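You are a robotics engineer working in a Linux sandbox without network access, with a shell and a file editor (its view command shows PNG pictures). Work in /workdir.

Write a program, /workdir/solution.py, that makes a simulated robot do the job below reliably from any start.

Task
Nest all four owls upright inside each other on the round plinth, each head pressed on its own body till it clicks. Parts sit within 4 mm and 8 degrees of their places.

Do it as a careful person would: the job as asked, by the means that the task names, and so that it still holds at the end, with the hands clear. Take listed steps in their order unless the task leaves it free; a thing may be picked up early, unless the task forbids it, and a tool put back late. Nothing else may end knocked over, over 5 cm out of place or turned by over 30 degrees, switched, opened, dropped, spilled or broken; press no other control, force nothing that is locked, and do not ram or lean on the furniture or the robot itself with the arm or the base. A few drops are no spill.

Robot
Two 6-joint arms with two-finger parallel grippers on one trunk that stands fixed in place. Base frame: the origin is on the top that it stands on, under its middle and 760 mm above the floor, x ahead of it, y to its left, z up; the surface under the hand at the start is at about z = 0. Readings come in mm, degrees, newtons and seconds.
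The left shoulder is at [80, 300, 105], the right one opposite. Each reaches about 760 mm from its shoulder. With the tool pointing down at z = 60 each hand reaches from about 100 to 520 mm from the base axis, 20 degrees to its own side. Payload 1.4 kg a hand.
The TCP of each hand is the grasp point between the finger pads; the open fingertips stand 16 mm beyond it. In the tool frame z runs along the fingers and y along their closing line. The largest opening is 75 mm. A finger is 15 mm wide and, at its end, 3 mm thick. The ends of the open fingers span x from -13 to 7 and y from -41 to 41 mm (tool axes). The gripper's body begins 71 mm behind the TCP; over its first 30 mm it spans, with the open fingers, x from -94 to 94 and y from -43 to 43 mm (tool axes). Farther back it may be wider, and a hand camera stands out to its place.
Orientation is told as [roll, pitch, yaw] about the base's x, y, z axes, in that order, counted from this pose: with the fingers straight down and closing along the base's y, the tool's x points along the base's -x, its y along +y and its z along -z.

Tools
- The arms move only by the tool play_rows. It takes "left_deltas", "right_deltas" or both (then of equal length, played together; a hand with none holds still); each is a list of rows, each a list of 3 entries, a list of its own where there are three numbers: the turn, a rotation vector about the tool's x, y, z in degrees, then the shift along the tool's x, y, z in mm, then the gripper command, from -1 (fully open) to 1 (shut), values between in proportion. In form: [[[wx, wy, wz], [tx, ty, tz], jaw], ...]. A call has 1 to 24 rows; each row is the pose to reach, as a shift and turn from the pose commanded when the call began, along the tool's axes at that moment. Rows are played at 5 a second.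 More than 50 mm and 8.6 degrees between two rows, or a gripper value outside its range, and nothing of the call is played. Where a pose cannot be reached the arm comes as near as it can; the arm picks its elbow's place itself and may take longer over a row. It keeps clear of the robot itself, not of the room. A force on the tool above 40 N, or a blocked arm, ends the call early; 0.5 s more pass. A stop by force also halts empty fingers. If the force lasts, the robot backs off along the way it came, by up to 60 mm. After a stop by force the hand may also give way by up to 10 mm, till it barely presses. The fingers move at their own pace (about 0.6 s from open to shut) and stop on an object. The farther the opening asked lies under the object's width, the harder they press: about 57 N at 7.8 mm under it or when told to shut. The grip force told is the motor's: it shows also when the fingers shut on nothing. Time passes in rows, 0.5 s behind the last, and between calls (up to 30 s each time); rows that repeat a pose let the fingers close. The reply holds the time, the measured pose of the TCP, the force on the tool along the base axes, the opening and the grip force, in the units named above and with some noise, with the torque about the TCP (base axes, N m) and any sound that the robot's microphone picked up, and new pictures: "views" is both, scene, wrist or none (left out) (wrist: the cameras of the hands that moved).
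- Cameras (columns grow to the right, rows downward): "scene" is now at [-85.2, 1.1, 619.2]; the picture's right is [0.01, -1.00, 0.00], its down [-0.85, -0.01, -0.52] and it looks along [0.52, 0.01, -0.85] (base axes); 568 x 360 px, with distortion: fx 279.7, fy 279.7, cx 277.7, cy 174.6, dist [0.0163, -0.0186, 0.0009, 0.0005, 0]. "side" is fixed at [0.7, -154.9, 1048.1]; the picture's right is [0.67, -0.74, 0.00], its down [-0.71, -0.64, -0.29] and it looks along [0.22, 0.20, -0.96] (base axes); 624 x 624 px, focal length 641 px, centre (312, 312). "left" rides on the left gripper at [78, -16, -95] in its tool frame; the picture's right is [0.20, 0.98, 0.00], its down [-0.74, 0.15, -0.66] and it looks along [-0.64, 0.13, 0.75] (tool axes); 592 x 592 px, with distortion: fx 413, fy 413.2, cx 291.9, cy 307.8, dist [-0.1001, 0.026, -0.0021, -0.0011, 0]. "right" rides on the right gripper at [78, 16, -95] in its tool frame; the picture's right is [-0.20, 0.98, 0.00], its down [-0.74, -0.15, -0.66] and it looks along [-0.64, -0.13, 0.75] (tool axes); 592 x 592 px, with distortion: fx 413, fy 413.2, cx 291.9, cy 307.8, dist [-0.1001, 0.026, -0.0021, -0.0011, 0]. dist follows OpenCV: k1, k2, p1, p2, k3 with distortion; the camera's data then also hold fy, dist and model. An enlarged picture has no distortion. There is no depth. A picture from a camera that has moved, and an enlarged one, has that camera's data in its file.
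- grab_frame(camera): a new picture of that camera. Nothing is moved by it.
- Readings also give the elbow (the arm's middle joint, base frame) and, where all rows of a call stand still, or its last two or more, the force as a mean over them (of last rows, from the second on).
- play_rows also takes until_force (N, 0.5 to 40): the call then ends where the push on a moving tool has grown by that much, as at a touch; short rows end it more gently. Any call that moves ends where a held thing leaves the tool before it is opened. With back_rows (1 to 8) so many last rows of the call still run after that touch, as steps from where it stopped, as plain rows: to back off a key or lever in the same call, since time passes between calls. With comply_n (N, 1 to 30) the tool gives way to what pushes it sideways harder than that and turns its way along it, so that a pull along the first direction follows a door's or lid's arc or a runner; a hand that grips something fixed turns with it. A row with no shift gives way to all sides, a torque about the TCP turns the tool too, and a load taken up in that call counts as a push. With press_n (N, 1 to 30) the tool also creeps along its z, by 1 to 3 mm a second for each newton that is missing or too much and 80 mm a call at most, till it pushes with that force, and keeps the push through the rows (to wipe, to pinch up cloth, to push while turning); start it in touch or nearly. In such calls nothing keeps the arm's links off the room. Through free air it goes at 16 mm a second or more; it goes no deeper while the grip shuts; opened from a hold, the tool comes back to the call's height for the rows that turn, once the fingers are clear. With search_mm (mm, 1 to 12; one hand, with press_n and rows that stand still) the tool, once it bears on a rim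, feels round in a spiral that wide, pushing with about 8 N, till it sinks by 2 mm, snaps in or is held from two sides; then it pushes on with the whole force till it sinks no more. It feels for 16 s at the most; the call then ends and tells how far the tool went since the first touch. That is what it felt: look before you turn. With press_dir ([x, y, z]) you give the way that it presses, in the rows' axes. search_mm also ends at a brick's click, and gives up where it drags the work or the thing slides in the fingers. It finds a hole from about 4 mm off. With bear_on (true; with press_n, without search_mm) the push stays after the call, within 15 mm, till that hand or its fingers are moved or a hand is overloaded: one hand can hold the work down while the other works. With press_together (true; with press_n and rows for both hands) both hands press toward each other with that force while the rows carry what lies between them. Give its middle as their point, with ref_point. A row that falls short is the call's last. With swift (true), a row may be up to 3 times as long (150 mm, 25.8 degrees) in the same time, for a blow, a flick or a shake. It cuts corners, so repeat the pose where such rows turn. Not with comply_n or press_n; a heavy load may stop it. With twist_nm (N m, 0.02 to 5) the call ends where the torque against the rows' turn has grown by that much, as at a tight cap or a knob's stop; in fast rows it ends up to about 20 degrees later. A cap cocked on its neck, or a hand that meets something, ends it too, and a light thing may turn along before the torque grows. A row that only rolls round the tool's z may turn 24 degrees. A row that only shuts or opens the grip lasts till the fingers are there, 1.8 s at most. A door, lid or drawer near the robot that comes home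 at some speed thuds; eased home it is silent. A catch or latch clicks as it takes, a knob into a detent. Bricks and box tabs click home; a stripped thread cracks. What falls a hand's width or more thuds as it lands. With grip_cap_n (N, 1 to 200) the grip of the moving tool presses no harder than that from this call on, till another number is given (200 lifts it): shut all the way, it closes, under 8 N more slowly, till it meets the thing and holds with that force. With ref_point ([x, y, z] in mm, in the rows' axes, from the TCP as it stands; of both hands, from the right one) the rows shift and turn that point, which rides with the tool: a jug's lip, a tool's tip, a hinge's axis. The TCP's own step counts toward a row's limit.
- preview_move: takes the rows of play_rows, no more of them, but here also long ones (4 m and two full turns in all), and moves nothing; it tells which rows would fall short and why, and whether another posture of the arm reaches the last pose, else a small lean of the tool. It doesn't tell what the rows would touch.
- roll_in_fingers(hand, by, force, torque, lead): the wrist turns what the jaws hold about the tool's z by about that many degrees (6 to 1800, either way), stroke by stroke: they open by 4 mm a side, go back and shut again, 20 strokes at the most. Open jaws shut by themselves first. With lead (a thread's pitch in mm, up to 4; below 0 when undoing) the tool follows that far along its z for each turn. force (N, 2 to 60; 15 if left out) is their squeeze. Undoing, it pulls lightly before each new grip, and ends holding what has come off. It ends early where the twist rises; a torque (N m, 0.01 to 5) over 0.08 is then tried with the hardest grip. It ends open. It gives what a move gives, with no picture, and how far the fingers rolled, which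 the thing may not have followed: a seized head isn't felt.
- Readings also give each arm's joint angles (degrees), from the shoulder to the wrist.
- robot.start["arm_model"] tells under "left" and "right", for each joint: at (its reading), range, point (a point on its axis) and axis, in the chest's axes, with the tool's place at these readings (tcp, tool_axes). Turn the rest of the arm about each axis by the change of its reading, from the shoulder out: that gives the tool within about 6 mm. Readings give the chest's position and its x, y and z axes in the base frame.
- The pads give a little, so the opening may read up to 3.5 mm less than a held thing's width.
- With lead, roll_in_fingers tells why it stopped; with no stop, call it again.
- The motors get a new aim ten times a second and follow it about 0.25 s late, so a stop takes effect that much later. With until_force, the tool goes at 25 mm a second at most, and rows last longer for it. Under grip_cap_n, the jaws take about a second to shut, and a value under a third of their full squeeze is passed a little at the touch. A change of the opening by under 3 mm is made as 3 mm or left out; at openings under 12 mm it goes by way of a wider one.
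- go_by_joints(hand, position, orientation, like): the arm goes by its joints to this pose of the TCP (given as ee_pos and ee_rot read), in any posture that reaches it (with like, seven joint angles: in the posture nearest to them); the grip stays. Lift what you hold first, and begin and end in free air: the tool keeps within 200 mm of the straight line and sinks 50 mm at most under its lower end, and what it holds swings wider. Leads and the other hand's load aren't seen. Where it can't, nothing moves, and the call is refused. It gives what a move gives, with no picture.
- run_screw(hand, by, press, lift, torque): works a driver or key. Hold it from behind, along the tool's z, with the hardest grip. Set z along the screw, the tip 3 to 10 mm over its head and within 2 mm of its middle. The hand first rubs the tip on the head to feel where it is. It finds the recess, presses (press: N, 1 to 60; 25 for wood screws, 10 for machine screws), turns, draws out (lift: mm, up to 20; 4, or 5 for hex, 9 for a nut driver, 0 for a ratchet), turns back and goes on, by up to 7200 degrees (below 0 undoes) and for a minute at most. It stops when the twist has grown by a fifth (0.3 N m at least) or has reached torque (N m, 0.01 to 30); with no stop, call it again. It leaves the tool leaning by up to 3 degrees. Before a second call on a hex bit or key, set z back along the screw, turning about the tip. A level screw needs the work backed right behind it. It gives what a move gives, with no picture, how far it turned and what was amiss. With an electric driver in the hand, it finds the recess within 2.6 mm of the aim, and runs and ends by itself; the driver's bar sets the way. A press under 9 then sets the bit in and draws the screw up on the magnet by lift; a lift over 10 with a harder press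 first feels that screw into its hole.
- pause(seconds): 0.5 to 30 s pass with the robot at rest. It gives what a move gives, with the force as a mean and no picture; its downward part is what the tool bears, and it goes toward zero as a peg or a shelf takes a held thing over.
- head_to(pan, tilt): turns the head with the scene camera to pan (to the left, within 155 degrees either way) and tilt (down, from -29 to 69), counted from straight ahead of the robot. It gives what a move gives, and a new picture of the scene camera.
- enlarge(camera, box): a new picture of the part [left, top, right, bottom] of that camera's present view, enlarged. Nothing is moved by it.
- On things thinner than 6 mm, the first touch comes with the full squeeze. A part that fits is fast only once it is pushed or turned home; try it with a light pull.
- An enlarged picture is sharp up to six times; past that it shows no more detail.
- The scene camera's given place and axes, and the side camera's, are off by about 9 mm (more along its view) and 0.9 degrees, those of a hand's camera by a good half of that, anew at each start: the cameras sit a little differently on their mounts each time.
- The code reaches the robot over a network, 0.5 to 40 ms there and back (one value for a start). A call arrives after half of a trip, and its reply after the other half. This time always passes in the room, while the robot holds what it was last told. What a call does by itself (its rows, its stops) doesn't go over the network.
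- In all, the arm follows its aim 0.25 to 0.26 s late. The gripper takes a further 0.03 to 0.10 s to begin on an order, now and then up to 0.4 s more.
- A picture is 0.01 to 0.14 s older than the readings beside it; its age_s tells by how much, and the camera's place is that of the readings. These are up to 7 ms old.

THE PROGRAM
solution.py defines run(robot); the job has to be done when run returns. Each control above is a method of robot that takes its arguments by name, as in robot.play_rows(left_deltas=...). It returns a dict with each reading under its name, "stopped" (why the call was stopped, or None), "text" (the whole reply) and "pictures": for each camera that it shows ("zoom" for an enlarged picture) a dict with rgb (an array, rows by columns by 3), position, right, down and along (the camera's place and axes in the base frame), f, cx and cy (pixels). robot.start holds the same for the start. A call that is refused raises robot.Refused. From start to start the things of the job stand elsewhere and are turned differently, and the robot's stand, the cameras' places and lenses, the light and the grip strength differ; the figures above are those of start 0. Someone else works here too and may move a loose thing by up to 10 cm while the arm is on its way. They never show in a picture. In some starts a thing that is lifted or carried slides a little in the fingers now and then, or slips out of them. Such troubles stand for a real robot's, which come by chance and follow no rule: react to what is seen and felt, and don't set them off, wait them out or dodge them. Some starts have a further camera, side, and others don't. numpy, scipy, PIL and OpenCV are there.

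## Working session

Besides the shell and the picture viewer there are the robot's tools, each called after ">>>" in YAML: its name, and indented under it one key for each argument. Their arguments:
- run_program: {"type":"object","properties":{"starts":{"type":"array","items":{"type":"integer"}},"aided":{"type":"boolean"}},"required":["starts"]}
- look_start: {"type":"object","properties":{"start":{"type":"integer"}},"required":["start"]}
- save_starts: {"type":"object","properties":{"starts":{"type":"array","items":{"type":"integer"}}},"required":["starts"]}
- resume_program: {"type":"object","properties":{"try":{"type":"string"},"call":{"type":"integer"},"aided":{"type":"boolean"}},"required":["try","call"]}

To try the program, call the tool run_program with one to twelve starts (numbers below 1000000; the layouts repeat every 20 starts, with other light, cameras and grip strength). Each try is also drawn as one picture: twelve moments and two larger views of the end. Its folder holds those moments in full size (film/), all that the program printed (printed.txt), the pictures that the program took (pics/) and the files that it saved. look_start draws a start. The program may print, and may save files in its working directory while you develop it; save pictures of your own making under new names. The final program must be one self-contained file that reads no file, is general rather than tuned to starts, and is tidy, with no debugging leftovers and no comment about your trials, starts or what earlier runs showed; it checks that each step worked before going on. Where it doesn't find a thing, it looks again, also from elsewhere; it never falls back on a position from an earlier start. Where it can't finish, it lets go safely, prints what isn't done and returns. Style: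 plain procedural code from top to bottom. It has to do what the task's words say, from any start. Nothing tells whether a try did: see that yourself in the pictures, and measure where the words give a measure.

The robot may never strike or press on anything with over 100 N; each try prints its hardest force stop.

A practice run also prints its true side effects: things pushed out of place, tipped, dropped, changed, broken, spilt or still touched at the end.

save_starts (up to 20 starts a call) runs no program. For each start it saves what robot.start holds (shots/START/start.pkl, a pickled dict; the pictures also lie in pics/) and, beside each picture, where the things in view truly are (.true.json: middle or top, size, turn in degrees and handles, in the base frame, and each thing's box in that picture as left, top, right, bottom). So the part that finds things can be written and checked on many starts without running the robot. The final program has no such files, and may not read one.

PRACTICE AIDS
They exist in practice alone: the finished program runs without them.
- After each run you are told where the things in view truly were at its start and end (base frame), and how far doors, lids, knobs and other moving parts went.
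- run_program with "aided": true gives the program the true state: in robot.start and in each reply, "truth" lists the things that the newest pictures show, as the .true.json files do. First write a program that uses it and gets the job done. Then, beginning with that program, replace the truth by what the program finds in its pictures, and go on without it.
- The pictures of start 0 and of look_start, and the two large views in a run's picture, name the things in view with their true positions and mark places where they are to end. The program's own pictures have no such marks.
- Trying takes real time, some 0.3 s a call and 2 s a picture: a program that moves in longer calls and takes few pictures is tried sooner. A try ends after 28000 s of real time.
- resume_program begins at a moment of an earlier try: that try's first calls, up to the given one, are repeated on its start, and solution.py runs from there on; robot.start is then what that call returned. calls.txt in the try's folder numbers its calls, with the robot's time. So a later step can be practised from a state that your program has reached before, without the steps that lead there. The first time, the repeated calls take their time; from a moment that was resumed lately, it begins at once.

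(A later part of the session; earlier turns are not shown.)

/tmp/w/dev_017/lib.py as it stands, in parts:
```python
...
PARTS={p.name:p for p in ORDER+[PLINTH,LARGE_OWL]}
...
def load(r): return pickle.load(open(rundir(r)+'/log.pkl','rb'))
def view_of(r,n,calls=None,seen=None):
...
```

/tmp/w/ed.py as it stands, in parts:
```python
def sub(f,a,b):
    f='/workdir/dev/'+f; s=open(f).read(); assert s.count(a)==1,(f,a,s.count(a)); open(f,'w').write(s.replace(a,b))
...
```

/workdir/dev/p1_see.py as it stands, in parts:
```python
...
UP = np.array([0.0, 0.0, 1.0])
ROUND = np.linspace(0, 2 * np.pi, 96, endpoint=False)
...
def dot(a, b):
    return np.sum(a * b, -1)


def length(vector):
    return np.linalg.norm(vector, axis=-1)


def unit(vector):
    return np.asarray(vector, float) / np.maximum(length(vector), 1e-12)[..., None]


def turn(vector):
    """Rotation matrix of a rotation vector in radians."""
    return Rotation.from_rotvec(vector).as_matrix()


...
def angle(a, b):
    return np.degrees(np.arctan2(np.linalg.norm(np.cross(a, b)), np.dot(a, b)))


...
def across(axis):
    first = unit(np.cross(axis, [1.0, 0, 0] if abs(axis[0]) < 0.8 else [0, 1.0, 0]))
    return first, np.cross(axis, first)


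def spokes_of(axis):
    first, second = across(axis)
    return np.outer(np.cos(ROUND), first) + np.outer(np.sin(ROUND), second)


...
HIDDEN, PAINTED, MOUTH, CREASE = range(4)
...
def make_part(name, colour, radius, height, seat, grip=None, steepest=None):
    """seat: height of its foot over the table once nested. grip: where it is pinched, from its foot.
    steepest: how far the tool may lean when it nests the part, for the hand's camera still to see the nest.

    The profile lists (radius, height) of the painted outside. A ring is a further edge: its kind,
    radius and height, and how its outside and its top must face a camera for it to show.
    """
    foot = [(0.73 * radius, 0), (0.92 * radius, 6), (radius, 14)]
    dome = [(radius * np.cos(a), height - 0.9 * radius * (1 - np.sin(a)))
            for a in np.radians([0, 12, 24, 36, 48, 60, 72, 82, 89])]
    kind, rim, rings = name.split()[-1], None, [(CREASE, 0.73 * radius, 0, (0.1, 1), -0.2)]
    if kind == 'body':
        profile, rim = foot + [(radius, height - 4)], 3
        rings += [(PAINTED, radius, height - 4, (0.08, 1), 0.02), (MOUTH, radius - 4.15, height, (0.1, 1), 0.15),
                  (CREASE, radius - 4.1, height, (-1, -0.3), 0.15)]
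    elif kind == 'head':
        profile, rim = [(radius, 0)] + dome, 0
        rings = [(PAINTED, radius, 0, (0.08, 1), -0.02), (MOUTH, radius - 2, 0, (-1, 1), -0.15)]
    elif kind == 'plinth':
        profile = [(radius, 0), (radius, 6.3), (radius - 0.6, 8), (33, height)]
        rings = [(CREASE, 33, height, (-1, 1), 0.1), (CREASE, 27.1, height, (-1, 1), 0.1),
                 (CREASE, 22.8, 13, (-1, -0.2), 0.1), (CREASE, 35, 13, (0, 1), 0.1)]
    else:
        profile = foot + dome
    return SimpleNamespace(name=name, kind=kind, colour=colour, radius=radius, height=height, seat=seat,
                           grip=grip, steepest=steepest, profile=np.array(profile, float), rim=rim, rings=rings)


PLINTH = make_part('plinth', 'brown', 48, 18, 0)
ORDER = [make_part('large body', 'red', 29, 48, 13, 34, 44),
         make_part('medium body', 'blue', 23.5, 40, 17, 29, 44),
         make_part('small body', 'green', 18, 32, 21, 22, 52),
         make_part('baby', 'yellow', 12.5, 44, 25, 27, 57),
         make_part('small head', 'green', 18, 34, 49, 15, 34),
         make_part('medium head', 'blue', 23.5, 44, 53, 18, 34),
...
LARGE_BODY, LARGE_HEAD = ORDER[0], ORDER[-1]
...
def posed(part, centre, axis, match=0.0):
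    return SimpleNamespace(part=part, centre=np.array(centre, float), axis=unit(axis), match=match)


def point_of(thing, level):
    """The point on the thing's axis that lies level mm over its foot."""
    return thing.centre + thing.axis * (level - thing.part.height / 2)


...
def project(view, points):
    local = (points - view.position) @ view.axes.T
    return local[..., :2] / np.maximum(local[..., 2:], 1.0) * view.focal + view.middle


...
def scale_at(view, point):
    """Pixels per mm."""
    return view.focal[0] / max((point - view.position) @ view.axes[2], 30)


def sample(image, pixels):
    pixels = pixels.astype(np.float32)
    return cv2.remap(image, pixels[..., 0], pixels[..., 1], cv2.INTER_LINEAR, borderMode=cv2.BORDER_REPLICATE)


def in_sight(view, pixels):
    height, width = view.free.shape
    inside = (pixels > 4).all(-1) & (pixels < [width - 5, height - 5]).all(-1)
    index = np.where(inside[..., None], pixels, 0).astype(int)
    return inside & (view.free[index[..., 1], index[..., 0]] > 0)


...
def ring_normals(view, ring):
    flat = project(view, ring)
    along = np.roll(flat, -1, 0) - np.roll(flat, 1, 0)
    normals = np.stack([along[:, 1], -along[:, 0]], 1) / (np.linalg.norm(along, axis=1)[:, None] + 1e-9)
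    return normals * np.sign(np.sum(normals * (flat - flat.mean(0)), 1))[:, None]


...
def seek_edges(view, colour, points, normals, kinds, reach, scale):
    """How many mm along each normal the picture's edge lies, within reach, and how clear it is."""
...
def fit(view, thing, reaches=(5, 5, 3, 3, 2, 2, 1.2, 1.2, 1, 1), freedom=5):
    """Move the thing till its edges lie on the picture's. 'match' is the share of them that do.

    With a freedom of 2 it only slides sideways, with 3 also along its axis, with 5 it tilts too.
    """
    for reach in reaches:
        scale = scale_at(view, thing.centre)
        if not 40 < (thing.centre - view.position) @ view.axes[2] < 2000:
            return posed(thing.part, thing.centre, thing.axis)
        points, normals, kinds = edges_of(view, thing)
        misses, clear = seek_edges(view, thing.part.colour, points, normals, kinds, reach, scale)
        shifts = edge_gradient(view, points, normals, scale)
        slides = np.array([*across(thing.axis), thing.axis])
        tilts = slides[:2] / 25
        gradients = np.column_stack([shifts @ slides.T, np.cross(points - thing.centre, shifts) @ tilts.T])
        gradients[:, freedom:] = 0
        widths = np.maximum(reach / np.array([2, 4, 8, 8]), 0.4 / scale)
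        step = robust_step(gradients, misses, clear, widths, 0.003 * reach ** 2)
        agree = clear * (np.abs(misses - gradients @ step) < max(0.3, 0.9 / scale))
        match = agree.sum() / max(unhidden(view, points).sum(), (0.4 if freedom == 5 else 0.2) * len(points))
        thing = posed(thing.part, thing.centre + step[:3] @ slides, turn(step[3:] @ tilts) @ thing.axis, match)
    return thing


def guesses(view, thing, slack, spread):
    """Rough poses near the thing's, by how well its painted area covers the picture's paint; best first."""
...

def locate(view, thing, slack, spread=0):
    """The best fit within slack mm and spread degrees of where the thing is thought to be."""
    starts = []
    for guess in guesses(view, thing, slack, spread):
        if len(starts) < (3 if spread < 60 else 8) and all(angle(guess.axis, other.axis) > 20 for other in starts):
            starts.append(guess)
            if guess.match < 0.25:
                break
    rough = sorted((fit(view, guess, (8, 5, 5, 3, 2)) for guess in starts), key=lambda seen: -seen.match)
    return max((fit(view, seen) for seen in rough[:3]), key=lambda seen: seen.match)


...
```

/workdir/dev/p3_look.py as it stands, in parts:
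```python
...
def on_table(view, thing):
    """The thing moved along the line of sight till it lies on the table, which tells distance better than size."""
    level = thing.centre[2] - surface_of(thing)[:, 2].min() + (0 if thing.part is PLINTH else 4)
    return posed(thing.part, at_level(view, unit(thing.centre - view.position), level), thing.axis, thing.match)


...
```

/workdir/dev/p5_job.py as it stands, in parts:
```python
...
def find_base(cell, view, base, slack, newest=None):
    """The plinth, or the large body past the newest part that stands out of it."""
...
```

```bash
cd /workdir/runs && cut -c1-200 022_start11/trace.txt | sed -n 1,30p; cat ../dev/lib.py ../dev/mont.py; ls 022_start11/pics | head -40
```

```text
0 camera left [3.1 -0.1 5.1] 0.96
0 camera right [-1.2 0.2 -4.8] 0.97
0 ===== large body 0.00
14    spot far 0.99 paper 0 plinth [297.9 8.1 16.9] [0.01 -0.01 1.00] m 0.89
15    spot far 0.98 paper 0 large body [267.7 -250.1 39.7] [0.01 -0.01 1.00] m 0.94
15    lead 0.26
15   thing large body [275.0 -255.0 28.0] tilt 1 m 0.94 true [271.0, -248.0, 32.0] 0
15   thing plinth [303.0 8.0 9.0] tilt 0 m 0.00 true [300.0, 10.0, 9.0] 0
17 grip right cost -0.8 + 0.0 lean 18 q [11.0 -17.0 136.0 44.0 88.0 -3.0] [52.0 20.0 96.0 47.0 92.0 7.0]  [302.5 8.2 37.5] [-0.00 -0.00 1.00]
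20    again large body [270.1 -250.1 29.5] [0.01 0.02 1.00] m 0.97
24    follow large body [271.0 -248.7 30.1] [0.01 0.02 1.00] m 0.97
29    follow large body [271.0 -249.0 30.9] [0.01 0.02 1.00] m 0.83
32 pinch miss [0.0 -0.5 1.4]
35    follow large body [269.4 -248.7 115.2] [0.02 0.02 1.00] m 0.87
35 held [4.8 -0.0 20.0] [-0.29 -0.00 -0.96] open 56.80
41    nest foot 88.5 off [-23.9 -36.8] tilt 0.5 m 0.84 0.96 base [300.1 11.6 8.7] [0.00 0.00]
43    nest foot 47.4 off [2.4 4.8] tilt 4.5 m 0.87 0.94 base [302.2 10.7 9.3] [-0.01 0.01]
46 steer to 21 by [-2.4 -4.8 -26.4] miss [-0.2 0.4 1.6]
47    nest foot 19.0 off [0.53 -0.70] tilt 0.7 m 0.88 0.94 base [301.7 11.1 9.7] [-0.00 0.00]
54 steer to 21 by [-0.5 0.7 2.0] miss [0.0 0.2 1.4]
55    nest foot 19.2 off [-1.3 0.3] tilt 0.6 m 0.88 0.96 base [303.0 10.7 10.1] [-0.00 0.00]
65 steer to 21 by [1.3 -0.3 1.8] miss [0.0 0.6 1.5]
66    nest foot 20.1 off [-0.01 0.05] tilt 1.0 m 0.87 0.96 base [303.0 10.0 9.5] [-0.00 0.01]
67 steer to 13.50 by [0.0 -0.0 -6.6] miss [0.05 -0.02 -0.28]
68    nest foot 14.2 off [0.16 -0.08] tilt 0.5 m 0.88 0.96 base [302.7 10.2 9.1] [-0.00 0.00]
74    inspect seated 1 foot 13.5 off [0.33 0.17] tilt 0.4 m 0.99 0.92 base [302.0 9.4 9.5] [-0.00 -0.00]
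74 ===== medium body 54.80
82    spot far 0.97 paper 0 medium body [252.5 99.4 43.7] [0.01 0.21 -0.98] m 0.62
82    lead -0.42
90    inspect seated 0 foot 17.0 off [0.03 -0.31] tilt 0.0 m 0.13 0.94 base [298.4 9.4 38.5] [0.01 0.02]
import pickle,numpy as np,glob,json,sys
exec(''.join(l for f in ('p1_see.py','p2_arm.py','p3_look.py','p4_plan.py','p5_job.py') for l in open('/workdir/dev/'+f) if not l.rstrip().endswith('#D')))
np.set_printoptions(precision=2,suppress=True,linewidth=220)
PARTS={p.name:p for p in ORDER+[PLINTH,LARGE_OWL]}
def rundir(r): return sorted(glob.glob('/workdir/runs/%s*'%r))[0]
def load(r): return pickle.load(open(rundir(r)+'/log.pkl','rb'))
def view_of(r,n,calls=None,seen=None):
    if calls is None: calls,seen=load(r)
    cam,p=list(calls[n][2]['pictures'].items())[0]
    e=[s for s in seen if s[0]==n]
    files=sorted((f for f in glob.glob(rundir(r)+'/pics/*.png') if '/000_' not in f),key=lambda f:int(f.split('/')[-1].split('_')[0]))
    k=sum(1 for c in calls[1:n] if not isinstance(c[2],str) and c[2]['pictures'])
    p=dict(p,rgb=cv2.imread(files[k])[...,::-1])
    v=make_view(p,e[0][2]['table'] if e else table_colour(p))
    if e: v.position,v.axes=e[0][2]['position'],e[0][2]['axes']
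    return v,[posed(PARTS[a],b,c,d) for s in e for a,b,c,d in s[3]]
def motions(r):
    calls,_=load(r);aim={};out=[]
    c=SimpleNamespace(read=calls[0][2])
    for h in SIDE: aim[h]=pose(c,h)
    for n,(name,k,rep) in enumerate(calls):
        if isinstance(rep,str) or 'left_ee_pos' not in rep: continue
        new=SimpleNamespace(read=rep)
        if name=='go_by_joints': aim[k['hand']]=np.array(k['position']),Rotation.from_euler('xyz',k['orientation'],degrees=True).as_matrix()@POINTING_DOWN
        if name=='play_rows':
            h='left' if 'left_deltas' in k else 'right';x=k[h+'_deltas'][-1];p,R=aim[h];a0=joint_angles(h,p,R)
            aim[h]=p+R@np.array(x[1]),R@turn(np.radians(x[0]))
            out.append(SimpleNamespace(n=n,hand=h,rows=len(k[h+'_deltas']),a0=a0,a1=joint_angles(h,*aim[h]),q0=joints(c,h),q1=joints(new,h),rep=rep))
            if rep['stopped']: aim[h]=pose(new,h)
        c=new
    return out
def draw(view,things,tag=''):
    img=np.ascontiguousarray(np.clip(view.rgb,0,255).astype(np.uint8))
    for t in things:
        p,n,k=edges_of(view,t);s=scale_at(view,t.centre);m,c=seek_edges(view,t.part.colour,p,n,k,1,s)
        for q,ok,vis in zip(project(view,p),(np.abs(m)<max(0.3,0.9/s))&(c>0.5),unhidden(view,p)):
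            if vis: cv2.circle(img,(int(q[0]*4),int(q[1]*4)),4,(0,255,255) if ok else (255,0,255),-1,cv2.LINE_AA,2)
    cv2.putText(img,tag,(4,22),0,0.7,(255,255,255),2)
    return img
import sys
from PIL import Image
def mont(files,out,cols=3,scale=1.0):
    ims=[Image.open(f) if isinstance(f,str) else Image.fromarray(f) for f in files]
    ims=[i.resize((int(i.width*scale),int(i.height*scale)),Image.LANCZOS) for i in ims] if scale!=1 else ims
    w=max(i.width for i in ims); rows=[ims[k:k+cols] for k in range(0,len(ims),cols)]
    W=Image.new('RGB',(w*min(cols,len(ims)),sum(max(i.height for i in r) for r in rows)));y=0
    for r in rows:
        for k,i in enumerate(r): W.paste(i,(k*w,y))
        y+=max(i.height for i in r)
    W.save(out)
if __name__=='__main__':
    mont(sys.argv[4:],sys.argv[1],int(sys.argv[2]),float(sys.argv[3]))
000_left.json
000_left.png
000_right.json
000_right.png
000_scene.json
000_scene.png
000_side.json
000_side.png
012_scene.json
012_scene.png
013_zoom.json
013_zoom.png
014_zoom.json
014_zoom.png
015_zoom.json
015_zoom.png
016_zoom.json
016_zoom.png
022_zoom.json
022_zoom.png
026_zoom.json
026_zoom.png
031_zoom.json
031_zoom.png
038_zoom.json
038_zoom.png
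045_zoom.json
045_zoom.png
048_zoom.json
048_zoom.png
052_zoom.json
052_zoom.png
061_zoom.json
061_zoom.png
074_zoom.json
074_zoom.png
076_zoom.json
076_zoom.png
083_zoom.json
083_zoom.png
```

```bash
cd /workdir/runs && python ../dev/mont.py /tmp/w/m.png 3 0.7 022_start7/v127.jpg 022_start7/v135.jpg 022_start7/v141.jpg 022_start7/v160.jpg 022_start7/v153.jpg 022_start11/v102.jpg; ls 022_start11/*.jpg | head -40
```

```text
022_start11/v014.jpg
022_start11/v015.jpg
022_start11/v020.jpg
022_start11/v024.jpg
022_start11/v029.jpg
022_start11/v035.jpg
022_start11/v041.jpg
022_start11/v043.jpg
022_start11/v047.jpg
022_start11/v055.jpg
022_start11/v066.jpg
022_start11/v068.jpg
022_start11/v074.jpg
022_start11/v082.jpg
022_start11/v083.jpg
022_start11/v084.jpg
022_start11/v085.jpg
022_start11/v086.jpg
022_start11/v090.jpg
022_start11/v098.jpg
022_start11/v099.jpg
022_start11/v100.jpg
022_start11/v101.jpg
022_start11/v102.jpg
022_start11/v107.jpg
022_start11/v108.jpg
022_start11/v118.jpg
022_start11/v119.jpg
022_start11/v120.jpg
022_start11/v121.jpg
022_start11/v122.jpg
022_start11/v126.jpg
022_start11/v134.jpg
022_start11/v135.jpg
022_start11/v136.jpg
022_start11/v137.jpg
022_start11/v138.jpg
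022_start11/v143.jpg
022_start11/v144.jpg
022_start11/v154.jpg
```

View /tmp/w/m.png

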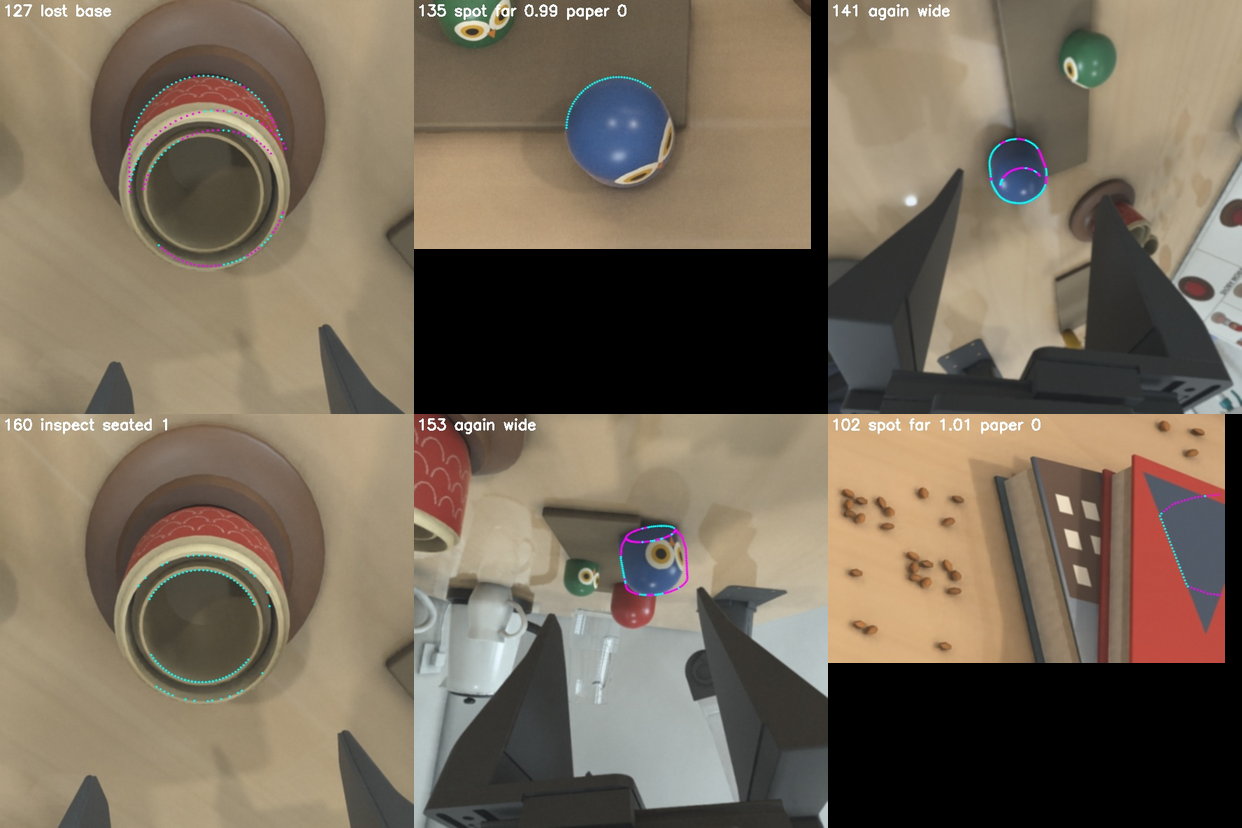

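```bash
cd /workdir/runs && ls 022_start11/pics/*.png | sed -n 20,34p; python ../dev/mont.py /tmp/w/m.png 2 1 $(ls 022_start11/pics/*.png | sed -n 20,23p)
```

```text
022_start11/pics/083_zoom.png
022_start11/pics/088_scene.png
022_start11/pics/089_zoom.png
022_start11/pics/090_zoom.png
022_start11/pics/091_zoom.png
022_start11/pics/092_zoom.png
022_start11/pics/093_zoom.png
022_start11/pics/094_zoom.png
022_start11/pics/095_zoom.png
022_start11/pics/097_zoom.png
022_start11/pics/102_zoom.png
022_start11/pics/107_scene.png
022_start11/pics/108_zoom.png
022_start11/pics/109_zoom.png
022_start11/pics/110_zoom.png
```

View /tmp/w/m.png

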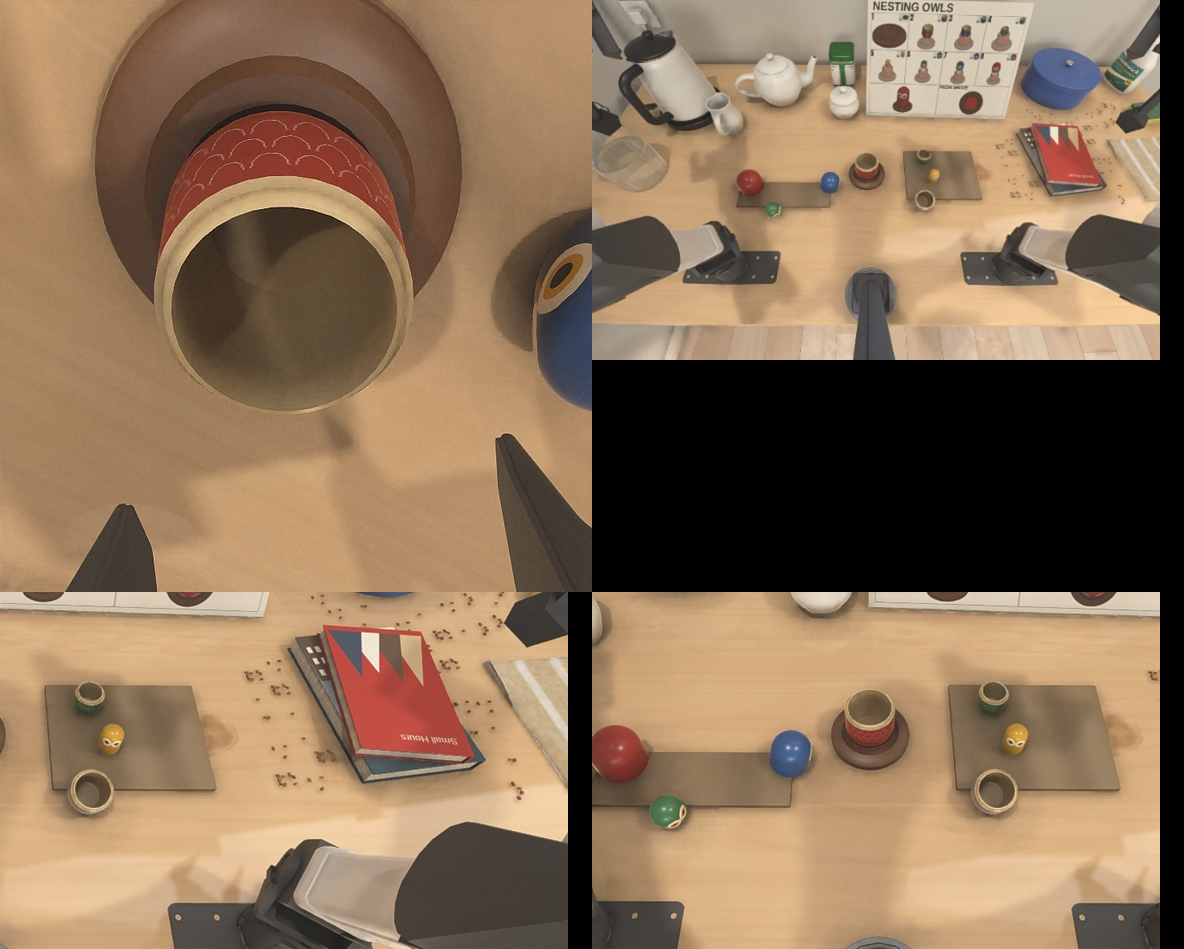

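```bash
mkdir -p /tmp/w && cp -r /workdir/dev /tmp/w/dev_022 && cat /tmp/w/ed.py && cat > /tmp/w/t_ring.py <<'E'
import sys; sys.path.insert(0,'/workdir/dev')
from lib import *
import collections
# steep views of a body: how well do the extra rings agree?
out=collections.defaultdict(list); imgs=[]
for r in ['021_start0','021_start8','021_start9','021_start16','022_start7','022_start11','022_start12','022_start13']:
    calls,seen=load(r)
    for n,tag,cam,things in seen:
        if not any(tag.startswith(k) for k in ('inspect','again','follow','spot','nest')): continue
        for name,c,a,m in things:
            p=PARTS[name]
            if p.kind!='body' or m<0.75: continue
            if tag.startswith(('inspect','nest')) and name!='large body': continue
            if tag.startswith('inspect') and things[0][0].endswith('head'): continue
            if tag.startswith('nest'): continue
            t=posed(p,c,a,m); rim=point_of(t,p.height); ang=angle(a,cam['position']-rim)
            if ang>36: continue
            v,_=view_of(r,n,calls,seen); s=scale_at(v,c)
            sp=spokes_of(t.axis)
            for kind,rad,lev,lab in ((MOUTH,p.radius-4.15,p.height,'mouthM'),(CREASE,p.radius-4.15,p.height,'mouthC'),(CREASE,p.radius,p.height-4,'shoulder')):
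                ring=point_of(t,lev)+rad*sp; facing=dot(unit(v.position-ring),sp)
                mi,cl=seek_edges(v,p.colour,ring,ring_normals(v,ring),np.full(len(ring),kind),2,s)
                for f,x,y in zip(facing,mi,cl): out[tag.split()[0],lab,round(f*10)/10+0.0].append((x,y>0.5 and abs(x)<max(0.3,0.9/s)))
for k in sorted(out):
    a=np.array(out[k])
    if len(a)>60 and -0.65<k[2]<0.25: print(k,len(a),'median %.2f agree %.2f'%(np.median(a[:,0]),a[:,1].mean()))
E
cd /tmp/w && python t_ring.py
```

```text
def sub(f,a,b):
    f='/workdir/dev/'+f; s=open(f).read(); assert s.count(a)==1,(f,a,s.count(a)); open(f,'w').write(s.replace(a,b))
def cut(f,a,b,new):
    f='/workdir/dev/'+f; s=open(f).read(); i=s.index(a); j=s.index(b,i) if b else len(s); open(f,'w').write(s[:i]+new+s[j:])
('again', 'mouthC', -0.6) 189 median 0.04 agree 0.94
('again', 'mouthC', -0.5) 139 median 0.04 agree 0.86
('again', 'mouthC', -0.4) 97 median 0.03 agree 0.80
('again', 'mouthC', -0.3) 85 median 0.03 agree 0.82
('again', 'mouthC', -0.2) 80 median 0.03 agree 0.85
('again', 'mouthC', -0.1) 80 median 0.02 agree 0.89
('again', 'mouthC', 0.0) 71 median 0.02 agree 0.93
('again', 'mouthC', 0.1) 74 median 0.02 agree 1.00
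('again', 'mouthC', 0.2) 88 median 0.02 agree 1.00
('again', 'mouthM', -0.6) 189 median 0.04 agree 0.84
('again', 'mouthM', -0.5) 139 median 0.03 agree 0.86
('again', 'mouthM', -0.4) 97 median 0.03 agree 0.84
('again', 'mouthM', -0.3) 85 median 0.03 agree 0.84
('again', 'mouthM', -0.2) 80 median 0.03 agree 0.85
('again', 'mouthM', -0.1) 80 median 0.02 agree 0.89
('again', 'mouthM', 0.0) 71 median 0.02 agree 0.93
('again', 'mouthM', 0.1) 74 median 0.02 agree 1.00
('again', 'mouthM', 0.2) 88 median 0.02 agree 1.00
('again', 'shoulder', -0.6) 195 median -0.55 agree 0.48
('again', 'shoulder', -0.5) 140 median -0.80 agree 0.39
('again', 'shoulder', -0.4) 99 median -0.78 agree 0.34
('again', 'shoulder', -0.3) 87 median -0.19 agree 0.51
('again', 'shoulder', -0.2) 79 median -0.04 agree 0.61
('again', 'shoulder', -0.1) 75 median -0.03 agree 0.79
('again', 'shoulder', 0.0) 80 median -0.00 agree 0.80
('again', 'shoulder', 0.1) 84 median -0.03 agree 0.83
('again', 'shoulder', 0.2) 89 median -0.03 agree 1.00
('inspect', 'mouthC', -0.6) 364 median 0.04 agree 0.90
('inspect', 'mouthC', -0.5) 310 median 0.04 agree 0.82
('inspect', 'mouthC', -0.4) 217 median 0.04 agree 0.74
('inspect', 'mouthC', -0.3) 174 median 0.04 agree 0.75
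('inspect', 'mouthC', -0.2) 169 median 0.03 agree 0.75
('inspect', 'mouthC', -0.1) 167 median 0.01 agree 0.81
('inspect', 'mouthC', 0.0) 159 median -0.00 agree 0.96
('inspect', 'mouthC', 0.1) 174 median 0.01 agree 1.00
('inspect', 'mouthC', 0.2) 211 median 0.02 agree 1.00
('inspect', 'mouthM', -0.6) 364 median 0.04 agree 0.91
('inspect', 'mouthM', -0.5) 310 median 0.04 agree 0.81
('inspect', 'mouthM', -0.4) 217 median 0.03 agree 0.77
('inspect', 'mouthM', -0.3) 174 median 0.04 agree 0.78
('inspect', 'mouthM', -0.2) 169 median 0.03 agree 0.78
('inspect', 'mouthM', -0.1) 167 median 0.01 agree 0.86
('inspect', 'mouthM', 0.0) 159 median -0.00 agree 0.96
('inspect', 'mouthM', 0.1) 174 median 0.01 agree 1.00
('inspect', 'mouthM', 0.2) 211 median 0.02 agree 1.00
('inspect', 'shoulder', -0.6) 383 median -0.62 agree 0.28
('inspect', 'shoulder', -0.5) 305 median -0.72 agree 0.22
('inspect', 'shoulder', -0.4) 219 median -0.91 agree 0.09
('inspect', 'shoulder', -0.3) 185 median -1.06 agree 0.30
('inspect', 'shoulder', -0.2) 172 median -0.05 agree 0.62
('inspect', 'shoulder', -0.1) 165 median -0.02 agree 0.82
('inspect', 'shoulder', 0.0) 169 median 0.01 agree 0.92
('inspect', 'shoulder', 0.1) 184 median -0.01 agree 0.95
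('inspect', 'shoulder', 0.2) 235 median -0.02 agree 1.00
('spot', 'mouthC', -0.5) 73 median 0.05 agree 0.96
('spot', 'mouthC', -0.4) 67 median 0.04 agree 1.00
('spot', 'mouthC', -0.1) 84 median 0.01 agree 0.63
('spot', 'mouthC', 0.0) 98 median 0.02 agree 0.53
('spot', 'mouthM', -0.5) 73 median 0.05 agree 1.00
('spot', 'mouthM', -0.4) 67 median 0.04 agree 1.00
('spot', 'mouthM', -0.1) 84 median 0.01 agree 0.61
('spot', 'mouthM', 0.0) 98 median -5.93 agree 0.43
('spot', 'shoulder', -0.5) 73 median -0.13 agree 0.73
('spot', 'shoulder', -0.4) 68 median -0.88 agree 0.46
('spot', 'shoulder', -0.1) 88 median -0.02 agree 0.62
('spot', 'shoulder', 0.0) 97 median 0.04 agree 0.65
```

```bash
cd /workdir/dev && python - <<'E'
exec(open('/tmp/w/ed.py').read())
sub('p1_see.py',"""                  (CREASE, radius - 4.1, height, (-1, -0.3), 0.15)]
""","""                  (CREASE, radius - 4.1, height, (-1, -0.3), 0.15), (MOUTH, radius - 4.15, height, (-0.3, 0.1), 0.8),
                  (CREASE, radius, height - 4, (-0.2, 0.08), 0.8)]
""")
sub('p1_see.py','''def locate(view, thing, slack, spread=0):
    """The best fit within slack mm and spread degrees of where the thing is thought to be."""
    starts = []
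    for guess in guesses(view, thing, slack, spread):
        if len(starts) < (3 if spread < 60 else 8) and all(angle(guess.axis, other.axis) > 20 for other in starts):
            starts.append(guess)
            if guess.match < 0.25:
                break
''','''def mouth_scores(view, points, radius):
    """How much each point looks like the middle of a mouth that faces the camera: a light lip round a dark inside."""
    sight, light = unit(points - view.position), np.ascontiguousarray(view.image[..., 0])
    first = unit(np.cross(sight, view.axes[1]))
    rises = []
    for way in ROUND[::8]:
        spoke = first * np.cos(way) + np.cross(sight, first) * np.sin(way)
        inside, *lip = (sample(light, project(view, points + (radius - inward) * spoke)) for inward in (8, 4, 2, 0))
        rises.append(np.max(lip, 0) - inside)
    return np.sort(rises, 0)[:4].mean(0) * in_sight(view, project(view, points))


def facing_guess(view, thing, slack):
    """The likeliest pose of a body that shows the camera its mouth, and so none of its paint."""
    axis, steps = unit(view.position - thing.centre), np.arange(-slack, slack + 1, 1.5)
    rims = thing.centre + axis * thing.part.height / 2 + np.stack(np.meshgrid(steps, steps), -1) @ across(axis)
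    rim = rims.reshape(-1, 3)[np.argmax(mouth_scores(view, rims, thing.part.radius))]
    axis = unit(view.position - rim)
    return posed(thing.part, rim - axis * thing.part.height / 2, axis)


def locate(view, thing, slack, spread=0):
    """The best fit within slack mm and spread degrees of where the thing is thought to be."""
    starts = []
    for guess in guesses(view, thing, slack, spread):
        if len(starts) < (3 if spread < 60 else 8) and all(angle(guess.axis, other.axis) > 20 for other in starts):
            starts.append(guess)
            if guess.match < 0.25:
                break
    if thing.part.kind == 'body' and angle(thing.axis, view.position - thing.centre) < spread + 15:
        starts.append(facing_guess(view, thing, slack))
''')
sub('p1_see.py','''        if not 40 < (thing.centre - view.position) @ view.axes[2] < 2000:
            return posed(thing.part, thing.centre, thing.axis)
''','''        if not 40 < (thing.centre - view.position) @ view.axes[2] < 2000:
            return posed(thing.part, thing.centre, thing.axis)
''')
E
cat > /tmp/w/t_mouth.py <<'E'
import sys; sys.path.insert(0,'/workdir/dev')
from lib import *
import time
def mouths(view, part):
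    points = np.stack(np.meshgrid(np.arange(0, 540, 3.0), np.arange(-570, 571, 3.0), [part.height]), -1)[:, :, 0]
    scores = mouth_scores(view, points, part.radius)
    found=[]
    for _ in range(4):
        k=np.unravel_index(np.argmax(scores),scores.shape); found.append((scores[k],points[k]))
        scores=np.where(length(points-points[k])<25,0,scores)
    return found
for r in sys.argv[1:]:
    calls,seen=load(r)
    truth={t['name']:t['centre'] for t in calls[0][2]['truth'] if 'body' in t['name'] and 'board' not in t['name']}
    print(r,truth)
    n0=[n for n,c in enumerate(calls) if c[0]=='head_to'][0]
    for n in (n0+1,n0+2):
        v,_=view_of(r,n,calls,seen)
        for p in ORDER[:3]:
            t=time.time(); f=mouths(v,p)
            print(n,p.name,'%.2fs'%(time.time()-t),' | '.join('%.2f %s'%(s,q[:2].round()) for s,q in f))
E
cd /tmp/w && python t_mouth.py 022_start11 022_start4 022_start6 021_start8 022_start13
```

```text
022_start11 {'large owl body': [271.0, -248.0, 32.0], 'medium owl body': [211.0, -128.0, 24.0], 'small owl body': [340.0, -140.0, 24.0]}
12 large body 0.24s 0.12 [ 279. -261.] | 0.11 [ 321. -135.] | 0.11 [ 192. -123.] | 0.08 [ 222. -246.]
12 medium body 0.20s 0.52 [ 207. -132.] | 0.19 [ 279. -261.] | 0.13 [ 243. -228.] | 0.11 [ 105. -312.]
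12 small body 0.20s 0.36 [ 348. -147.] | 0.17 [ 246. -234.] | 0.17 [ 399. -444.] | 0.12 [  63. -330.]
13 large body 0.19s 0.19 [246.  99.] | 0.11 [ 279. -261.] | 0.10 [ 192. -123.] | 0.09 [ 321. -135.]
13 medium body 0.19s 0.52 [ 207. -132.] | 0.20 [ 282. -258.] | 0.13 [ 243. -228.] | 0.08 [ 321. -138.]
13 small body 0.20s 0.36 [ 348. -147.] | 0.16 [ 246. -234.] | 0.11 [483. 102.] | 0.10 [ 270. -225.]
022_start4 {'large owl body': [204.0, -392.0, 29.0], 'medium owl body': [209.0, -221.0, 28.0], 'small owl body': [304.0, -274.0, 24.0]}
12 large body 0.20s 0.14 [ 414. -192.] | 0.13 [ 429. -396.] | 0.11 [ 339. -555.] | 0.09 [ 168. -369.]
12 medium body 0.21s 0.21 [ 420. -192.] | 0.20 [ 462. -207.] | 0.18 [ 174. -369.] | 0.14 [ 273. -270.]
12 small body 0.20s 0.41 [ 486. -213.] | 0.35 [ 291. -285.] | 0.15 [ 186. -417.] | 0.14 [ 201. -237.]
13 large body 0.20s 0.41 [126. 186.] | 0.24 [189.  21.] | 0.16 [ 414. -192.] | 0.09 [216. -96.]
13 medium body 0.20s 0.21 [ 420. -192.] | 0.20 [ 462. -207.] | 0.14 [ 273. -270.] | 0.11 [ 180. -192.]
13 small body 0.20s 0.40 [ 486. -213.] | 0.34 [ 291. -285.] | 0.15 [ 201. -237.] | 0.12 [405. -18.]
022_start6 {'large owl body': [380.0, -316.0, 32.0], 'medium owl body': [246.0, -203.0, 28.0], 'small owl body': [308.0, -126.0, 19.0]}
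12 large body 0.20s 0.13 [ 483. -168.] | 0.07 [ 357. -309.] | 0.07 [ 216. -201.] | 0.07 [ 402. -513.]
12 medium body 0.20s 0.26 [ 387. -336.] | 0.20 [ 243. -213.] | 0.17 [  96. -312.] | 0.16 [ 342. -303.]
12 small body 0.19s 0.39 [ 303. -126.] | 0.19 [ 246. -315.] | 0.16 [ 363. -300.] | 0.16 [ 390. -492.]
13 large body 0.20s 0.22 [225.  39.] | 0.13 [ 483. -168.] | 0.08 [ 357. -312.] | 0.07 [ 354. -276.]
13 medium body 0.20s 0.20 [ 390. -330.] | 0.19 [ 243. -213.] | 0.18 [ 342. -303.] | 0.11 [240.  42.]
13 small body 0.20s 0.39 [ 303. -126.] | 0.18 [ 363. -300.] | 0.16 [ 345. -324.] | 0.14 [ 246. -216.]
021_start8 {'large owl body': [333.0, -385.0, 30.0], 'medium owl body': [155.0, -230.0, 26.0], 'small owl body': [278.0, -257.0, 24.0]}
12 large body 0.20s 0.24 [ 414. -213.] | 0.23 [ 285. -360.] | 0.14 [ 438. -420.] | 0.12 [ 339. -552.]
12 medium body 0.20s 0.23 [ 423. -222.] | 0.21 [ 288. -363.] | 0.15 [ 462. -228.] | 0.12 [ 126. -231.]
12 small body 0.19s 0.47 [ 486. -234.] | 0.34 [ 264. -261.] | 0.20 [ 129. -234.] | 0.17 [ 345. -534.]
13 large body 0.20s 0.25 [ 414. -213.] | 0.21 [198. 183.] | 0.12 [ 120. -213.] | 0.08 [ 246. -240.]
13 medium body 0.20s 0.22 [ 423. -222.] | 0.18 [ 126. -231.] | 0.16 [ 462. -228.] | 0.12 [450. 327.]
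13 small body 0.19s 0.45 [ 486. -234.] | 0.30 [ 264. -261.] | 0.21 [ 129. -234.] | 0.13 [444. 333.]
022_start13 {'large owl body': [378.0, -225.0, 32.0], 'medium owl body': [332.0, -322.0, 28.0], 'small owl body': [257.0, -318.0, 24.0]}
12 large body 0.20s 0.20 [ 318. -333.] | 0.09 [ 225. -288.] | 0.07 [ 366. -243.] | 0.07 [ 231. -315.]
12 medium body 0.20s 0.22 [ 390. -252.] | 0.15 [ 348. -225.] | 0.11 [ 339. -351.] | 0.09 [ 243. -321.]
12 small body 0.20s 0.27 [ 261. -342.] | 0.24 [ 342. -354.] | 0.24 [ 417. -516.] | 0.18 [ 309. -324.]
13 large body 0.20s 0.13 [219. 198.] | 0.07 [246.  45.] | 0.06 [ 225. -288.] | 0.05 [207. 114.]
13 medium body 0.20s 0.20 [ 390. -252.] | 0.13 [ 348. -225.] | 0.09 [264.  42.] | 0.07 [195. 150.]
13 small body 0.19s 0.13 [ 366. -225.] | 0.13 [ 309. -324.] | 0.11 [486.  33.] | 0.10 [486. -21.]
```

```bash
cat > /tmp/w/t_err.py <<'E'
import sys; sys.path.insert(0,'/workdir/dev')
from lib import *
for d in sorted(glob.glob('/workdir/runs/02[12]_start*')+glob.glob('/workdir/runs/017_start*')):
    r=d.split('/')[-1]
    try: calls,seen=pickle.load(open(d+'/log.pkl','rb'))
    except Exception: continue
    tr=[t for c in calls if not isinstance(c[2],str) for t in c[2].get('truth',[]) if t['name']=='owl plinth']
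    if not tr: continue
    P=np.array(tr[0]['centre']); rows={}
    for n,tag,cam,things in seen:
        if tag.startswith(('inspect','nest')):
            b=things[1]; h=calls[n][1]['camera']; rows.setdefault((h,tag.split()[0]),[]).append([*(b[1]-P)[:2],b[1][2]-(9 if b[0]=='plinth' else 37),angle(b[2],UP)])
        if tag.startswith('spot') and things[0][0]=='plinth' and things[0][3]>0.7 and ('scene','') not in rows:
            v=SimpleNamespace(position=cam['position']); t=on_table(v,posed(PLINTH,things[0][1],things[0][2])); rows['scene','']=[[*(t.centre-P)[:2],0,0]]
    print(r,' '.join('%s%s %s'%(k[0][0],k[1][:1],np.median(v,0).round().astype(int)) for k,v in sorted(rows.items())))
E
cd /tmp/w && python t_err.py
```

```text
017_start10 ln [4 8 3 1] ri [-8 -3 -3  3] rn [-4 -3 -3  3] s [-12   3   0   0]
017_start12 ri [-6 17  0  4] rn [-5 15  2  4] s [12  0  0  0]
017_start16 s [-10  -7   0   0]
017_start2 ln [ 3  8 -1  1] ri [-5 -3 -2  2] rn [ 0 -3 -2  2] s [1 6 0 0]
017_start8 ri [3 9 0 2] rn [ 1 10  2  2] s [-16  -3   0   0]
017_start9 ri [-3 -7 -3  2] rn [ 0 -6 -4  2] s [-3 -2  0  0]
021_start0 li [  1 -11   3   2] ln [ 2 -9  4  2] ri [  9 -18  -3   5] rn [ 10 -15  -3   5] s [8 3 0 0]
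021_start16 li [ 0  7 -3  2] ln [ 1  5 -3  2] rn [0 7 3 2] s [-10  -7   0   0]
021_start8 ln [ 8 10  0  3] ri [2 9 0 2] rn [1 9 3 2] s [-16  -3   0   0]
021_start9 ln [ 1 -7  4  2] ri [-3 -7 -3  2] rn [ 0 -6 -4  2] s [-2 -2  0  0]
022_start11 li [-2 -1  2  2] ri [ 2 -1  1  0] rn [2 1 0 0] s [ 3 -2  0  0]
022_start12 ln [ 7 10  3  1] ri [-5 19  0  4] rn [-5 15  2  4] s [12  0  0  0]
022_start13 ln [-2 -8  2  2] ri [3 7 0 2] rn [2 6 1 2] s [  4 -18   0   0]
022_start4 ri [  5 -13  -2   2] rn [  6 -10  -4   2] s [-16 -12   0   0]
022_start6 ri [ 5 15  1  4] rn [ 1 15  4  3] s [-8 -5  0  0]
022_start7 ln [ -4 -15   7   3] ri [-5 34  6  8] rn [-8 29 14  8] s [21 14  0  0]
```

```bash
cat > /tmp/w/t_base.py <<'E'
import sys; sys.path.insert(0,'/workdir/dev')
from lib import *
import time
rng=np.random.default_rng(0)
bad=0;tot=0
for r in ['022_start7','021_start0','022_start12']:
    calls,seen=load(r)
    for n,tag,cam,things in seen:
        if not tag.startswith('inspect') or things[1][0]!='large body': continue
        v,(t,b)=view_of(r,n,calls,seen)[0],[posed(PARTS[a],c,d,e) for a,c,d,e in things]
        cell=SimpleNamespace(in_nest=[])
        res=[]
        for k in range(6):
            g=posed(LARGE_BODY,b.centre+rng.uniform(-1,1,3)*[20,20,12],turn(rng.normal(0,0.07,3))@b.axis)
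            try: s=find_base(cell,v,g,25,t.part); ok=length(s.centre-b.centre)<2.5 and angle(s.axis,b.axis)<3; res.append('%.2f%s'%(s.match,'' if ok else '(%.1f,%.0f)'%(length(s.centre-b.centre),angle(s.axis,b.axis))))
            except NestLost: ok=False; res.append('lost')
            bad+=not ok; tot+=1
        print(r,n,t.part.name,'%.2f'%b.match,res)
print(bad,tot)
E
cd /tmp/w && time python t_base.py
```

```text
022_start7 160 medium body 0.98 ['0.98', '0.98', '0.98', '0.98', '0.98', '0.98']
022_start7 221 small body 0.98 ['0.98', '0.98', '0.98', '0.98', '0.98', 'lost']
022_start7 283 baby 0.98 ['0.98', '0.98', '0.98', '0.98', '0.98', '0.98']
022_start7 363 small head 0.97 ['0.97', '0.97', '0.97', '0.97', '0.97', '0.97']
022_start7 380 small head 0.97 ['0.98', '0.98', '0.98', '0.98', '0.98', '0.98']
022_start7 460 medium head 0.95 ['0.93', '0.93', '0.93', '0.93', '0.93', '0.93']
022_start7 477 medium head 0.97 ['0.97', '0.97', '0.94', '0.97', '0.97', '0.97']
022_start7 578 large head 1.00 ['1.00', '1.00', '1.00', '1.00', '1.00', '1.00']
022_start7 595 large head 0.98 ['0.98', '0.99', '0.98', '0.98', '0.98', '0.98']
021_start0 116 medium body 0.96 ['0.97', '0.97', '0.97', '0.97', '0.97', '0.97']
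021_start0 169 small body 0.96 ['0.96', '0.96', '0.96', '0.96', '0.96', '0.62(0.9,5)']
021_start0 235 baby 0.98 ['0.98', '0.98', '0.58(1.1,5)', '0.98', '0.98', '0.98']
021_start0 312 small head 0.96 ['0.90', '0.96', '0.96', '0.95', '0.95', '0.95']
021_start0 331 small head 0.97 ['0.97', '0.97', '0.97', '0.97', '0.97', '0.97']
021_start0 392 medium head 0.94 ['0.89', '0.89', '0.83', '0.89', '0.89', '0.84']
021_start0 411 medium head 0.93 ['0.93', '0.93', '0.91', '0.93', '0.93', '0.93']
021_start0 470 large head 0.94 ['0.94', '0.94', '0.94', '0.94', '0.94', '0.94']
021_start0 489 large head 0.91 ['0.91', '0.91', '0.91', '0.91', '0.91', '0.91']
022_start12 112 medium body 0.98 ['0.98', '0.98', '0.98', '0.98', '0.98', '0.98']
022_start12 162 small body 0.99 ['0.99', '0.99', '0.99', '0.99', '0.99', '0.99']
022_start12 316 baby 0.99 ['0.99', '0.99', '0.99', '0.99', '0.99', '0.99']
022_start12 407 small head 0.97 ['0.98', '0.98', '0.98', '0.98', '0.98', '0.98']
022_start12 425 small head 0.98 ['0.98', '0.98', '0.98', '0.98', '0.98', '0.98']
022_start12 478 medium head 0.98 ['0.93', '0.97', '0.98', '0.97', '0.97', '0.97']
022_start12 496 medium head 0.97 ['0.98', '0.98', '0.98', '0.98', '0.98', '0.98']
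022_start12 568 large head 0.95 ['0.95', '0.95', '0.95', '0.95', '0.95', '0.95']
022_start12 584 large head 0.94 ['0.94', '0.94', '0.94', '0.94', '0.94', '0.94']
3 162
real	0m20.847s
user	0m20.922s
sys	0m0.088s
```

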